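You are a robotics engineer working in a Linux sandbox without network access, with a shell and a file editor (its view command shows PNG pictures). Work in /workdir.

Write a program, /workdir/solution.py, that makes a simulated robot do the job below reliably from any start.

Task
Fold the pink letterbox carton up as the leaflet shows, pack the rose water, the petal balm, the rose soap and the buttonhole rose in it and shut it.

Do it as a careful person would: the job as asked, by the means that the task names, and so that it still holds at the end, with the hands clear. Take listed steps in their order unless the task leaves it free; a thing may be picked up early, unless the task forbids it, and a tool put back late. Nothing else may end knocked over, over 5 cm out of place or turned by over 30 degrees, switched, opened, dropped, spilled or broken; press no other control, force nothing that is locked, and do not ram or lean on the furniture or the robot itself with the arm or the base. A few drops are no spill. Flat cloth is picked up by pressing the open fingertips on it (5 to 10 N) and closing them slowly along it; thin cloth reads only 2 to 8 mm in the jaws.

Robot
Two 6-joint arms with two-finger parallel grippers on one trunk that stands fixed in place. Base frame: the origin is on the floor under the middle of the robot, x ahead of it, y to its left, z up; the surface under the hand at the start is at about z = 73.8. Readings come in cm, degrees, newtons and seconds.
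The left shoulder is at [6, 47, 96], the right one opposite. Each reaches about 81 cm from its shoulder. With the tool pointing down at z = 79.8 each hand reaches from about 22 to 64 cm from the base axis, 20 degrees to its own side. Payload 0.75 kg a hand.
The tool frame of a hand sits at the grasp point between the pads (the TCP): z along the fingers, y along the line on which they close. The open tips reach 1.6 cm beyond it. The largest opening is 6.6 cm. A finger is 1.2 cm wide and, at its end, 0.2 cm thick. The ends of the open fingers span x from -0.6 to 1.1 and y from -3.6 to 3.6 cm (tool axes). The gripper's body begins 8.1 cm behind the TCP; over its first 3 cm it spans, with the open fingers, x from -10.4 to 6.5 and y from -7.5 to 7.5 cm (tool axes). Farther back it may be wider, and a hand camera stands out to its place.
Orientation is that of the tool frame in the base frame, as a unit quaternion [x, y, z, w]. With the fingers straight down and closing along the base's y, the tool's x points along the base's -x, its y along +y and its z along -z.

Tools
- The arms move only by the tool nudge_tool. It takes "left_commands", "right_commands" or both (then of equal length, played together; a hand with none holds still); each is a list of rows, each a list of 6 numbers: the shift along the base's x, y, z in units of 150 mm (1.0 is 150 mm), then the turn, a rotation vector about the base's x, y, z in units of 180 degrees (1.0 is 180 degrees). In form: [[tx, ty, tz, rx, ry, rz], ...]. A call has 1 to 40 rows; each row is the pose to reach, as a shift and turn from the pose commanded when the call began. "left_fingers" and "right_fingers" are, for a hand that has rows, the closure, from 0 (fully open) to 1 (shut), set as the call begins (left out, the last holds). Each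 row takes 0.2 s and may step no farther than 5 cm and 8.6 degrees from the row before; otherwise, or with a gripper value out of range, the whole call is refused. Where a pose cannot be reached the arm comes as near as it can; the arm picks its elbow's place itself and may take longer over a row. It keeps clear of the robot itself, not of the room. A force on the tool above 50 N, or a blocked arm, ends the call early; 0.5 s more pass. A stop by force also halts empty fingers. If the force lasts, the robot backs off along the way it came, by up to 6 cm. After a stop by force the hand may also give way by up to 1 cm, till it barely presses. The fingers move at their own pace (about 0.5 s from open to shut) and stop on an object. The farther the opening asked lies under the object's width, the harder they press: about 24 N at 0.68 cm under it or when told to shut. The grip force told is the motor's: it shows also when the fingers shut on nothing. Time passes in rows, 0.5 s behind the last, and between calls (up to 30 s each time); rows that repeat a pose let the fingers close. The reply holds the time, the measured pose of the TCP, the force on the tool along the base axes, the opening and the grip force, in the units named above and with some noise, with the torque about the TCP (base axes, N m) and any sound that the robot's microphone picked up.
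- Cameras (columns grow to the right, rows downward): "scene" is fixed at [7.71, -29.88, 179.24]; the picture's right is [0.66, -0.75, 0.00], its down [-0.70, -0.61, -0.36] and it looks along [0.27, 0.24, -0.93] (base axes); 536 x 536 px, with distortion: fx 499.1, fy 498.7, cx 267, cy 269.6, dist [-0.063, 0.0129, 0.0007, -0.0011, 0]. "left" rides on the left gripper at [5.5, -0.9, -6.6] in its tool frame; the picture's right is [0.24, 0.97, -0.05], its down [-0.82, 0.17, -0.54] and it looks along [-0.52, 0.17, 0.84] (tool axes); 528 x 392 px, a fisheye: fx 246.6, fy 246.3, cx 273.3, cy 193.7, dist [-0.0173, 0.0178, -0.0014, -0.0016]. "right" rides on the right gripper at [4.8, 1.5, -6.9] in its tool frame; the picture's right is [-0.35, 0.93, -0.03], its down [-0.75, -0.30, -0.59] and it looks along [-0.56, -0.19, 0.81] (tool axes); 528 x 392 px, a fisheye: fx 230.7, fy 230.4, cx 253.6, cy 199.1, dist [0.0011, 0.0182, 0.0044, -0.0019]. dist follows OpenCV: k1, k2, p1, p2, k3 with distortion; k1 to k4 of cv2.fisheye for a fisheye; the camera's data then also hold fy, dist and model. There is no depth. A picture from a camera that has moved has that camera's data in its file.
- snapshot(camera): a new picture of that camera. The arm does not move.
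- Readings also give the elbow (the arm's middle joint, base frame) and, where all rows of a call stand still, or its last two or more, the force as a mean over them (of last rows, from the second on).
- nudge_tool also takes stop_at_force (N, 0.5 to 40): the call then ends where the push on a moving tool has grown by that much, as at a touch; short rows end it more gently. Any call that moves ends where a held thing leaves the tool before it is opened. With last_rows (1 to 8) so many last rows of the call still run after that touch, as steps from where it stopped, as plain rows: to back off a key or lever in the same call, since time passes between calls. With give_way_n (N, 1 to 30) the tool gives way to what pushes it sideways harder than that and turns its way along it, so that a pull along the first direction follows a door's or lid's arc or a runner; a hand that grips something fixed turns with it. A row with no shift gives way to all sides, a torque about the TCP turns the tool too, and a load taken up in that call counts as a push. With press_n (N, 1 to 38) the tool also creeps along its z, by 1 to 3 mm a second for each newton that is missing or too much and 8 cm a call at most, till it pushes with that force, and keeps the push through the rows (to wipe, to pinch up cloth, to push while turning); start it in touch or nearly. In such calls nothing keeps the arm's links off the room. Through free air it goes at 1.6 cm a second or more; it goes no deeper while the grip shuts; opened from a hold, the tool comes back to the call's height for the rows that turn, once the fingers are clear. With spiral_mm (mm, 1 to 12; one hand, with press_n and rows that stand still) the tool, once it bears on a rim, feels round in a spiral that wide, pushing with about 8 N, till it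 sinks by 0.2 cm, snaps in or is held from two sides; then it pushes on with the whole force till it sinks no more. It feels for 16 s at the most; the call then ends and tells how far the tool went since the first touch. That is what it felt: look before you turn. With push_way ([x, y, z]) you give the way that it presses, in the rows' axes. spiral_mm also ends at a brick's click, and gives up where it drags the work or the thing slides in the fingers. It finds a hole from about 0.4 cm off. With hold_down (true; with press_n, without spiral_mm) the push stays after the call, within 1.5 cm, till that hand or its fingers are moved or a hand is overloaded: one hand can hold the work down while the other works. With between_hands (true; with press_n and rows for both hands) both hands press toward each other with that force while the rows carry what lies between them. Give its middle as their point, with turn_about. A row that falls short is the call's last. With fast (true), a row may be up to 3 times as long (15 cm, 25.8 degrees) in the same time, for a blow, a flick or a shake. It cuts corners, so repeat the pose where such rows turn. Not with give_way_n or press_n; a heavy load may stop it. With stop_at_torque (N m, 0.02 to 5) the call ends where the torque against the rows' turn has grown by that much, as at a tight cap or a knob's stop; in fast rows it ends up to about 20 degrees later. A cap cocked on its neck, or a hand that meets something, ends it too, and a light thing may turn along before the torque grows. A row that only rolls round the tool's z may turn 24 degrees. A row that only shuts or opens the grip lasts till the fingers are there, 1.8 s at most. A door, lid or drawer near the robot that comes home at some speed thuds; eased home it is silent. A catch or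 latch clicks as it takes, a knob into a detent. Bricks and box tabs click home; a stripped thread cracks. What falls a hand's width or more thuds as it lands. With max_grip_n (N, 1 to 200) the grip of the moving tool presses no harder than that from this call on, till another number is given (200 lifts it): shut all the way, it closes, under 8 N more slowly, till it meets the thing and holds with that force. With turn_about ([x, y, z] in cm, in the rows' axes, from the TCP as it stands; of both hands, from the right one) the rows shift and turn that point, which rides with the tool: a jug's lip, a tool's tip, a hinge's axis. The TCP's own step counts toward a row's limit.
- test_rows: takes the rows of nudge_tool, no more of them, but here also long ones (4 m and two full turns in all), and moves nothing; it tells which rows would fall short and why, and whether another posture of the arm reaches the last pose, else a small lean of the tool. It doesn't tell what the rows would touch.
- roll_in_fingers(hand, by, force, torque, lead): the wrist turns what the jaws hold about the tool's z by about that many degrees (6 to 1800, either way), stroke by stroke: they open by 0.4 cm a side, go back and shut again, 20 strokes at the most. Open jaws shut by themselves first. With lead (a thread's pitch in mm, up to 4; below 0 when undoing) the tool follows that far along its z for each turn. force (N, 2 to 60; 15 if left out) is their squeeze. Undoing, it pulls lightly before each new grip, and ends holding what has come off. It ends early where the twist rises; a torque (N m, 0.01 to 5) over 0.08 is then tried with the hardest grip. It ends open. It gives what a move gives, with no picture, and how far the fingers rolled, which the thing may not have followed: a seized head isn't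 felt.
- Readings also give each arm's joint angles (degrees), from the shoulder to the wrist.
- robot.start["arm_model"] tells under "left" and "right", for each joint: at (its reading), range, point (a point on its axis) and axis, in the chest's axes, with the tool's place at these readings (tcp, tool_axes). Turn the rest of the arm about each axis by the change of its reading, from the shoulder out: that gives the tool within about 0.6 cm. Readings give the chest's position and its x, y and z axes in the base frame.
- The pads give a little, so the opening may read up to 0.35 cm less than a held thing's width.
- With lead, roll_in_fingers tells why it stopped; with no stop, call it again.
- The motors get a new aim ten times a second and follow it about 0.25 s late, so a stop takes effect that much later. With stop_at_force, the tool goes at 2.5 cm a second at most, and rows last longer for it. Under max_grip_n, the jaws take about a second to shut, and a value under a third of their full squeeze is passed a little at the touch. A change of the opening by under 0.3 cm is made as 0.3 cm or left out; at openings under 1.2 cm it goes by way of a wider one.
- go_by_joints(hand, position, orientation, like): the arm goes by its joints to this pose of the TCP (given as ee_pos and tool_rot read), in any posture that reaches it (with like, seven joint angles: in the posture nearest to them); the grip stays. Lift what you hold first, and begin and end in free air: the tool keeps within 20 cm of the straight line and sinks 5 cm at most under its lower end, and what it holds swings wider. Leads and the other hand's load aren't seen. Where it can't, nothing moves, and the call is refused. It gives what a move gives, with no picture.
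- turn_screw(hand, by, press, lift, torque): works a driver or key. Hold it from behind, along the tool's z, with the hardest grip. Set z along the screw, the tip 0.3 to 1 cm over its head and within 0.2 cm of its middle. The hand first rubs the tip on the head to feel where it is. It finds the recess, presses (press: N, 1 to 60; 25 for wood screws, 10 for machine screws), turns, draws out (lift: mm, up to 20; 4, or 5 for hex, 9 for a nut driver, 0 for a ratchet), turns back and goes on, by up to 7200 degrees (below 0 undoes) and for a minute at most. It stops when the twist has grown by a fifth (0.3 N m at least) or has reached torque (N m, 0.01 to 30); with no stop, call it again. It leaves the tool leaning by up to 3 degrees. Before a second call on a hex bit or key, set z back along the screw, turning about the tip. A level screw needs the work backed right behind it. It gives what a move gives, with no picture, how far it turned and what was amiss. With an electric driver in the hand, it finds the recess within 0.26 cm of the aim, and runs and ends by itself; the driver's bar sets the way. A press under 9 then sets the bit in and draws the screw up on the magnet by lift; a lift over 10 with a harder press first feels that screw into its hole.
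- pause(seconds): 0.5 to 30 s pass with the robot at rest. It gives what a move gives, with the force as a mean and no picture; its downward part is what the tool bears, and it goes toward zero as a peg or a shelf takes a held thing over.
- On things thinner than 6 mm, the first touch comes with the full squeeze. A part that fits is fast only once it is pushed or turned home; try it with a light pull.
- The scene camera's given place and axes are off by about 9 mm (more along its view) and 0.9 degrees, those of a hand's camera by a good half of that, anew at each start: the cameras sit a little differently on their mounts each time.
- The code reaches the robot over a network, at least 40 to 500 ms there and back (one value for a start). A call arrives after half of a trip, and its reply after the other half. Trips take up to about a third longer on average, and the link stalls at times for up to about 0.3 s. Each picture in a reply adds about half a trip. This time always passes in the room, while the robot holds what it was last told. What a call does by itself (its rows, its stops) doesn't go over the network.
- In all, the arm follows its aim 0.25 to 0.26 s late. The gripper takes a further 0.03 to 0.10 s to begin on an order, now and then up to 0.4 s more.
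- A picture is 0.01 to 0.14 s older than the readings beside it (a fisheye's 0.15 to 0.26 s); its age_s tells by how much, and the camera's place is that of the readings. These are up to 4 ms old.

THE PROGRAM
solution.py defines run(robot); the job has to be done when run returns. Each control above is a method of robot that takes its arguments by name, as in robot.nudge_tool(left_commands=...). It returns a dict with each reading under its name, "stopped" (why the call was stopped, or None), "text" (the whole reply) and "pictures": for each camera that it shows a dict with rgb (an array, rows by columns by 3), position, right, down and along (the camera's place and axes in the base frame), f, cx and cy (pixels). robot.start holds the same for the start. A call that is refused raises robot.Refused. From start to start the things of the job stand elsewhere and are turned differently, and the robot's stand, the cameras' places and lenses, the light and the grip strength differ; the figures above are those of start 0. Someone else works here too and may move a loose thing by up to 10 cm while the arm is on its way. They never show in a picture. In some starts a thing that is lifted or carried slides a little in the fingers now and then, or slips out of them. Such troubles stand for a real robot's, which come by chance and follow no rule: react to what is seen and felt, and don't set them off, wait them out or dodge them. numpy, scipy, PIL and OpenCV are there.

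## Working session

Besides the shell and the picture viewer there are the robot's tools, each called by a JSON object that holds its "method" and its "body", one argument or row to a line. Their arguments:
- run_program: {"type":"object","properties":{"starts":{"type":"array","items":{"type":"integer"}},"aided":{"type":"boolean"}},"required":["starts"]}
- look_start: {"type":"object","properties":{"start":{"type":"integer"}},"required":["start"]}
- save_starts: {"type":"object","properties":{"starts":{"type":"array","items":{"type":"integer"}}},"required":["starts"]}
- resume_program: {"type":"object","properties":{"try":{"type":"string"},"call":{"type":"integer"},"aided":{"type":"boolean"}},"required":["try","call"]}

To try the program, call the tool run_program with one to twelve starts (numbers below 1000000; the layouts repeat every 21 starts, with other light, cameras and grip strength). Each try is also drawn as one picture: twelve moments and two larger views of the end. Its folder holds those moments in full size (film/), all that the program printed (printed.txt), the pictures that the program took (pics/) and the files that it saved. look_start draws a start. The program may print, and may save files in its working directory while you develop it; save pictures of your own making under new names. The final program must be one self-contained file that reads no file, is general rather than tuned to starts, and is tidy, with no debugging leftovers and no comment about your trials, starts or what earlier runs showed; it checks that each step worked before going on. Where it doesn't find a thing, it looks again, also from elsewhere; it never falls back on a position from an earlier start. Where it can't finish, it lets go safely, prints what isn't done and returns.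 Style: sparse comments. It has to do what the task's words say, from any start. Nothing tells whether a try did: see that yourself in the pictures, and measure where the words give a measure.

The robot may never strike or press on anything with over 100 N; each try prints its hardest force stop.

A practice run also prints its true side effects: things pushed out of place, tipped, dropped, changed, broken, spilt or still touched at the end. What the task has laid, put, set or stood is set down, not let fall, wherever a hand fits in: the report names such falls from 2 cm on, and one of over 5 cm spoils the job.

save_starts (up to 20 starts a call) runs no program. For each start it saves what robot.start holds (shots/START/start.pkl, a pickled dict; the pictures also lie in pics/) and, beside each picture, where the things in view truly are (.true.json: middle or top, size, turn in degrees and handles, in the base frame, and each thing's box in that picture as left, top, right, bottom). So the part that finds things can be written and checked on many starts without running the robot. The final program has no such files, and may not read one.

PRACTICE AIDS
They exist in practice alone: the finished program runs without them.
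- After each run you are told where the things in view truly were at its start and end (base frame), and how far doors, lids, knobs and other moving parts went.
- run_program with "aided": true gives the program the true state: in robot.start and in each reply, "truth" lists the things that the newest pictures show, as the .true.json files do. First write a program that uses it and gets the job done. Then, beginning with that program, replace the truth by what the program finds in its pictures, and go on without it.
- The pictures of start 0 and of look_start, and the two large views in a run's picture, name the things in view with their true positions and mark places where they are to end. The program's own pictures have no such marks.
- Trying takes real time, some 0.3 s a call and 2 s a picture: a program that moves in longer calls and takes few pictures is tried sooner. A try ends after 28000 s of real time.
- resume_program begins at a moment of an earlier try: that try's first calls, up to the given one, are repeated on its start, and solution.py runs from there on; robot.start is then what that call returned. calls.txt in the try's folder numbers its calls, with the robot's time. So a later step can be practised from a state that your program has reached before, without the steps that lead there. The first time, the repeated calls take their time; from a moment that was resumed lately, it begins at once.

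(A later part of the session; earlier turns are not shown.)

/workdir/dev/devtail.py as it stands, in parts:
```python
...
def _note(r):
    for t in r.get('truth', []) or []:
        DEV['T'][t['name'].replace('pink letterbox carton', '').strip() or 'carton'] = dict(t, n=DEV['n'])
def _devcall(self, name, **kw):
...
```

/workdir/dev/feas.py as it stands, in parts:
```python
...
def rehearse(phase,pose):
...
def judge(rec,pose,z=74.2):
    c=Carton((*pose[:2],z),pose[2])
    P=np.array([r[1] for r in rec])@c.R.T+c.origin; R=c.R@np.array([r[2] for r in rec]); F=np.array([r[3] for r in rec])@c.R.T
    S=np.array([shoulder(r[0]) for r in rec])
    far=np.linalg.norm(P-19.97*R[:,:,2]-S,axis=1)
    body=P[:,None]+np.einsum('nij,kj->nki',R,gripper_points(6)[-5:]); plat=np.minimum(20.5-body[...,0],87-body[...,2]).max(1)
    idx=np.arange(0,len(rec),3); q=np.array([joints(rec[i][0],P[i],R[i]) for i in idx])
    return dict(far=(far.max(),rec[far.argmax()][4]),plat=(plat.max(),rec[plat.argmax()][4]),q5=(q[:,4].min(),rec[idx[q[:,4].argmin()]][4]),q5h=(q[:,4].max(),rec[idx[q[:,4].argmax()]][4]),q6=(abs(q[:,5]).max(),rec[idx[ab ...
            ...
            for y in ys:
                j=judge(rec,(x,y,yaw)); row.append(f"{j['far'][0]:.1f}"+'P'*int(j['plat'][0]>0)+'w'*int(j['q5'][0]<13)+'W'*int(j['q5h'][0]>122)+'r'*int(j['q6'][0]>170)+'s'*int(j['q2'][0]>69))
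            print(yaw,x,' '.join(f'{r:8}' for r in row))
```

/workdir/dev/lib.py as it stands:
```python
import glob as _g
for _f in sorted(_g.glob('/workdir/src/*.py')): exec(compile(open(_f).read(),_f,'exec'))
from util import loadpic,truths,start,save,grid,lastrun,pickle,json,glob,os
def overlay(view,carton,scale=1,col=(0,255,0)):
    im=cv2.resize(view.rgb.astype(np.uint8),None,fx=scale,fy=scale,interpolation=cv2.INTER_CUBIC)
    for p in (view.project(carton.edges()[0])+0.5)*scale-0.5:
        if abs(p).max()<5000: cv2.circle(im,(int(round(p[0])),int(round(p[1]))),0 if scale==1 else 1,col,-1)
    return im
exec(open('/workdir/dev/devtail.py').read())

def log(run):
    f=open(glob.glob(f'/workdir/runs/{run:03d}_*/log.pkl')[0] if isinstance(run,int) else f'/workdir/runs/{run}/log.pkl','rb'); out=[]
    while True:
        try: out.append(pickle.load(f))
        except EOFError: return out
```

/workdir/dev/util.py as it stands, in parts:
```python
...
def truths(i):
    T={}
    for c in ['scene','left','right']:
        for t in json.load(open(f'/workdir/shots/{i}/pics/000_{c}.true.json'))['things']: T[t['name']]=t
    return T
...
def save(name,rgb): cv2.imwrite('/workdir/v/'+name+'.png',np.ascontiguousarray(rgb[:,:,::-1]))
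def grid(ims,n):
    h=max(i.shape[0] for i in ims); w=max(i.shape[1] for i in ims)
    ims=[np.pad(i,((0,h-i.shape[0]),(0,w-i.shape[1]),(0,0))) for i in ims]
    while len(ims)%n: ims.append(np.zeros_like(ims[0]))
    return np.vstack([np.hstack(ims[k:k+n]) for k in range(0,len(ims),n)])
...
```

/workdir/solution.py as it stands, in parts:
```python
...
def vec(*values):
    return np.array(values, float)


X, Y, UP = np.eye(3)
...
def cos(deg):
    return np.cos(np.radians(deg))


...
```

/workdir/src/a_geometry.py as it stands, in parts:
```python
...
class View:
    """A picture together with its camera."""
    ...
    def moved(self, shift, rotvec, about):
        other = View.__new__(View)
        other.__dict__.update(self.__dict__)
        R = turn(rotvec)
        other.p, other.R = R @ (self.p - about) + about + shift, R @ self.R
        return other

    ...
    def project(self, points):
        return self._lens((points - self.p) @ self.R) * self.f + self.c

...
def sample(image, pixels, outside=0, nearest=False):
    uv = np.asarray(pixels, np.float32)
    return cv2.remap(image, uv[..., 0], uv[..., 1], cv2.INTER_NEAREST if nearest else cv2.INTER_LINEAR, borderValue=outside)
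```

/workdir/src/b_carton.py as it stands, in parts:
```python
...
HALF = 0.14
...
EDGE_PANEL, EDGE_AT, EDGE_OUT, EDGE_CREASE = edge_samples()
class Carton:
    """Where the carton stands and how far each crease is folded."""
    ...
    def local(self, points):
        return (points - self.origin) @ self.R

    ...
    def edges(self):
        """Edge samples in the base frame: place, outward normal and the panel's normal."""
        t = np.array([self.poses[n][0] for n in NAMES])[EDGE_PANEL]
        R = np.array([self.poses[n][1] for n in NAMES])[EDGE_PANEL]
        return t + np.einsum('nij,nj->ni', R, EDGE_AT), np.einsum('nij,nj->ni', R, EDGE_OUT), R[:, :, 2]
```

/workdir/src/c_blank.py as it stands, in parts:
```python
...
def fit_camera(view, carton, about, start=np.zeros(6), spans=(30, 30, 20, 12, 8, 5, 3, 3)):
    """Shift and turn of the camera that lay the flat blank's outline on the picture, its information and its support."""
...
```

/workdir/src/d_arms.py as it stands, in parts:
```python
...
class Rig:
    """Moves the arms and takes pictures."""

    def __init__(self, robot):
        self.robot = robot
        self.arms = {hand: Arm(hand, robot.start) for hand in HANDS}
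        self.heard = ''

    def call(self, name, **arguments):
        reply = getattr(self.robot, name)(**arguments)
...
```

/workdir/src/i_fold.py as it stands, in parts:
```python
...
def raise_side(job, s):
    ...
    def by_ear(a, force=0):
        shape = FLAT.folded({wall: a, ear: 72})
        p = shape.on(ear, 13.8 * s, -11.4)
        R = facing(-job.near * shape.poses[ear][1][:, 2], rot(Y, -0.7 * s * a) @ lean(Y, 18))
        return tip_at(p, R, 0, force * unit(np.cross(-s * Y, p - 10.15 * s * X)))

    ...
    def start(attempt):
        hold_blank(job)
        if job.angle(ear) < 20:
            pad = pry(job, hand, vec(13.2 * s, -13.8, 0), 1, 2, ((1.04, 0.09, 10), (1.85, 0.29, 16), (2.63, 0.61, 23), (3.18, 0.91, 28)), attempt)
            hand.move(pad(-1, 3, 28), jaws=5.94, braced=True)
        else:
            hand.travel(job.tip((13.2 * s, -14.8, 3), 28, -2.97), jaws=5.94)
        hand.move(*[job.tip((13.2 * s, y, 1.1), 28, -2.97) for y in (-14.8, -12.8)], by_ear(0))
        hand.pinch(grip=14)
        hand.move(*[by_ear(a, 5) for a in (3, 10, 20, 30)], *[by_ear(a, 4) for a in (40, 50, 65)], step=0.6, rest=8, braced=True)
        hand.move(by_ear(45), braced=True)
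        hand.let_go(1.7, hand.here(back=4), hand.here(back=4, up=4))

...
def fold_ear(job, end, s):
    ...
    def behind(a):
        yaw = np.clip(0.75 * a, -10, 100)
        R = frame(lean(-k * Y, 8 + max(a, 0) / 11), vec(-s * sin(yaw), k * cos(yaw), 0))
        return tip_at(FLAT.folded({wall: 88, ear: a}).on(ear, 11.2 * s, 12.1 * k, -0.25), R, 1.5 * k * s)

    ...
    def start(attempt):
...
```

View /workdir/v/all21.png

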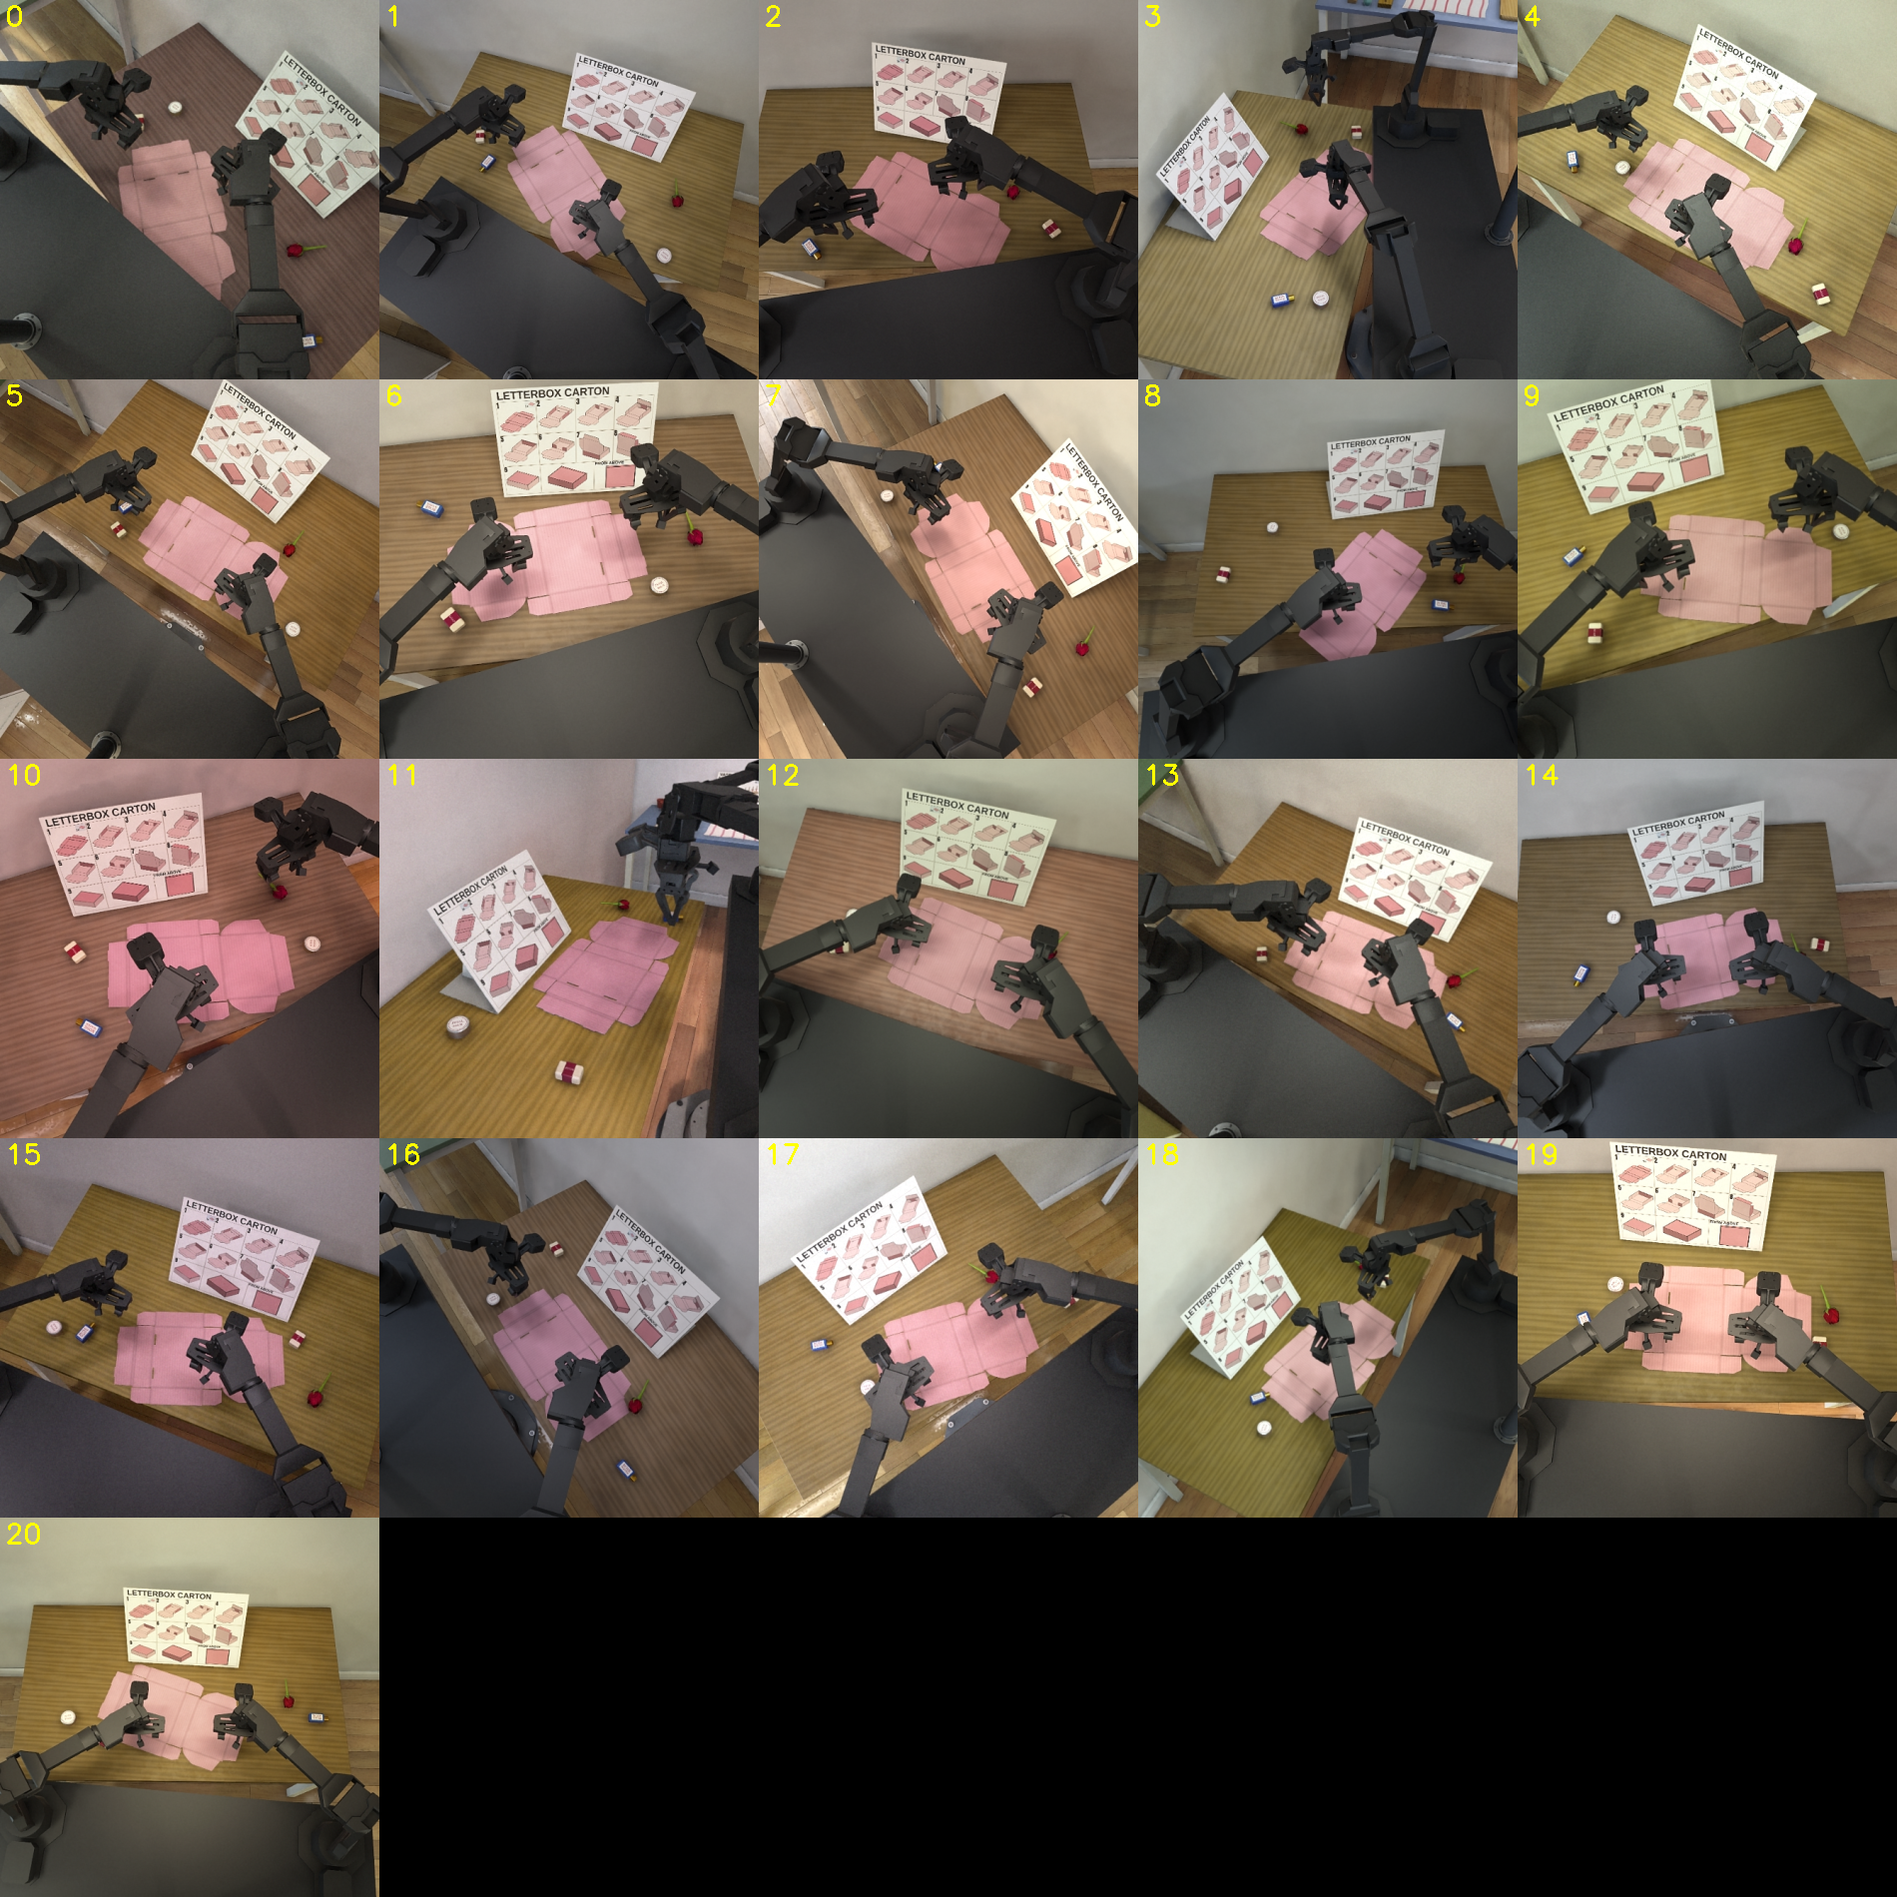

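```bash
cd /workdir && cat > dev/feas2.py <<'E'
from feas import *
import sys
def lines(rec,pose):
    groups=[]
    for r in rec:
        if not groups or groups[-1][0][4]!=r[4]: groups.append([])
        groups[-1].append(r)
    for g in groups:
        j=judge(g,pose); v={k:x[0] for k,x in j.items()}
        if v['far']>56.5 or v['plat']>-2 or v['q5']<20 or v['q5h']>115 or v['q6']>155: print(f"{g[0][4]:16}",' '.join(f'{k}={x:.1f}' for k,x in v.items()))
if __name__=='__main__':
    ph=int(sys.argv[1]); pose=tuple(map(float,sys.argv[2:5]))
    lines(rehearse(ph,pose),pose)
E
cd dev && python3 feas2.py 1 42 5 182; echo; python3 feas2.py 2 42 0 171
```

```text
start:61         far=55.1 plat=-14.4 q5=13.1 q5h=58.0 q6=143.7 q2=52.0
start:62         far=50.0 plat=-14.4 q5=12.0 q5h=36.5 q6=123.6 q2=48.6
start:63         far=44.2 plat=-19.0 q5=13.1 q5h=16.6 q6=48.8 q2=34.8
overfold:68      far=56.9 plat=-19.0 q5=20.6 q5h=66.0 q6=116.7 q2=56.1
overfold:71      far=57.3 plat=-14.4 q5=36.5 q5h=75.3 q6=110.5 q2=57.1
overfold:72      far=57.3 plat=-14.4 q5=36.5 q5h=75.3 q6=89.7 q2=57.0
pry:21           far=54.5 plat=-0.5 q5=34.9 q5h=64.6 q6=118.3 q2=43.0
pry:22           far=50.0 plat=-0.5 q5=27.5 q5h=36.5 q6=84.3 q2=48.6
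pry:24           far=35.9 plat=-0.5 q5=22.4 q5h=29.4 q6=42.7 q2=25.9
start:56         far=50.0 plat=-0.5 q5=22.6 q5h=36.5 q6=84.3 q2=48.6
start:59         far=34.8 plat=-0.0 q5=20.6 q5h=25.7 q6=30.9 q2=21.5
start:61         far=50.0 plat=-0.4 q5=28.6 q5h=83.9 q6=84.3 q2=48.6
overfold:68      far=46.4 plat=-0.5 q5=24.8 q5h=77.6 q6=56.4 q2=29.3
overfold:69      far=50.0 plat=-1.2 q5=25.2 q5h=36.5 q6=84.3 q2=48.6
sweep:96         far=42.4 plat=-2.9 q5=29.3 q5h=34.6 q6=161.4 q2=33.0
sweep:97         far=42.3 plat=-3.5 q5=30.6 q5h=34.0 q6=155.7 q2=32.9

sweep:95         far=42.0 plat=-1.3 q5=42.5 q5h=87.1 q6=17.3 q2=26.2
sweep:96         far=46.0 plat=-1.2 q5=28.9 q5h=37.1 q6=139.8 q2=38.1
sweep:97         far=46.0 plat=-1.9 q5=30.4 q5h=36.1 q6=136.4 q2=38.0
roll:204         far=41.0 plat=-5.4 q5=21.3 q5h=57.8 q6=163.4 q2=13.0
roll:205         far=40.8 plat=-9.4 q5=42.1 q5h=56.6 q6=160.5 q2=12.3
```

```bash
cd /workdir && sed -i 's/rot(Y, -0.7 \* s \* a)/rot(Y, -0.45 * s * a)/; s/13.2 \* s/12.6 * s/g; s/np.clip(0.75 \* a, -10, 100)/np.clip(0.75 * a, -10, 97)/' src/i_fold.py && cd dev && python3 - <<'E'
from feas import *
rec=rehearse(1,(42,4,182))
for yaw in (172,177,182,187,192):
    for x in (41,42.5,44):
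        row=[]
        for y in (0,2,4,6,8,10):
            j=judge(rec,(x,y,yaw)); row.append(f"{j['far'][0]:.1f}"+'P'*int(j['plat'][0]>0)+'w'*int(j['q5'][0]<13)+'W'*int(j['q5h'][0]>122)+'r'*int(j['q6'][0]>170)+'s'*int(j['q2'][0]>69))
        print(yaw,x,' '.join(f'{r:8}' for r in row))
ims=[]
for i in range(21):
    T=truths(i); t=T['pink letterbox carton']; c=Carton(vec(*t['centre'])-HALF*UP,t['yaw'])
    v=View(start(i)['pictures']['scene']); x,_,s=fit_camera(v,c,c.origin,spans=(20,12,8,5,3,3)); v=v.moved(x[:3],x[3:],c.origin)
    xs,ys=np.arange(85,10,-1/3),np.arange(70,-70,-1/3)
    G=np.stack([*np.meshgrid(xs,ys,indexing='ij'),np.full((len(xs),len(ys)),c.origin[2])],-1)
    im=sample(v.rgb,v.project(G)).astype(np.uint8)
    near=1 if cos(c.yaw)<0 else -1
    gx=np.clip(c.origin[0],42,43.5)
    for g,col in ((Carton((gx,near*(4+1.3*(gx-42)),0),90+near*93),(0,255,0)),(Carton((42,0,0),90+near*81),(0,255,255))):
        for p in g.edges()[0][~EDGE_CREASE]:
            if col[2] and g.local(p)[1]<-8: continue
            im[int((85-p[0])*3),int((70-p[1])*3)]=col
    cv2.putText(im,str(i),(5,25),0,0.9,(255,255,0),2); ims.append(im)
save('tops',grid(ims,4))
E
```

```text
172 41 61.9s    60.7s    59.6r    58.6r    57.6r    56.6wr  
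172 42.5 63.1s    61.9s    60.9rs   59.8r    58.9r    58.0r   
172 44 64.3s    63.2s    62.1rs   61.1rs   60.2rs   59.3r   
177 41 60.7Ps   59.5P    58.3P    57.1P    56.1Pwr  55.2Pwr 
177 42.5 61.9s    60.7s    59.5     58.3     57.4r    56.5wr  
177 44 63.1s    61.9s    60.7s    59.6     58.7r    57.8r   
182 41 59.5P    58.3P    57.1P    55.9P    54.8Pw   53.7Pw  
182 42.5 60.7s    59.5     58.3     57.1     56.1     55.0w   
182 44 61.9s    60.7s    59.5     58.4     57.3     56.3    
187 41 59.4P    57.9P    56.3P    54.8P    53.6P    54.0Pw  
187 42.5 60.3P    58.8P    57.3P    55.9P    54.8P    55.1Pw  
187 44 61.3s    59.7     58.3     57.2     56.1     56.1    
192 41 59.4Pw   57.8Pw   56.3Pw   54.8Pw   53.9P    55.3P   
192 42.5 60.3Pw   58.8Pw   57.3P    55.8P    55.0P    56.3P   
192 44 61.3s    59.7     58.2     56.8     56.1     57.4    
```

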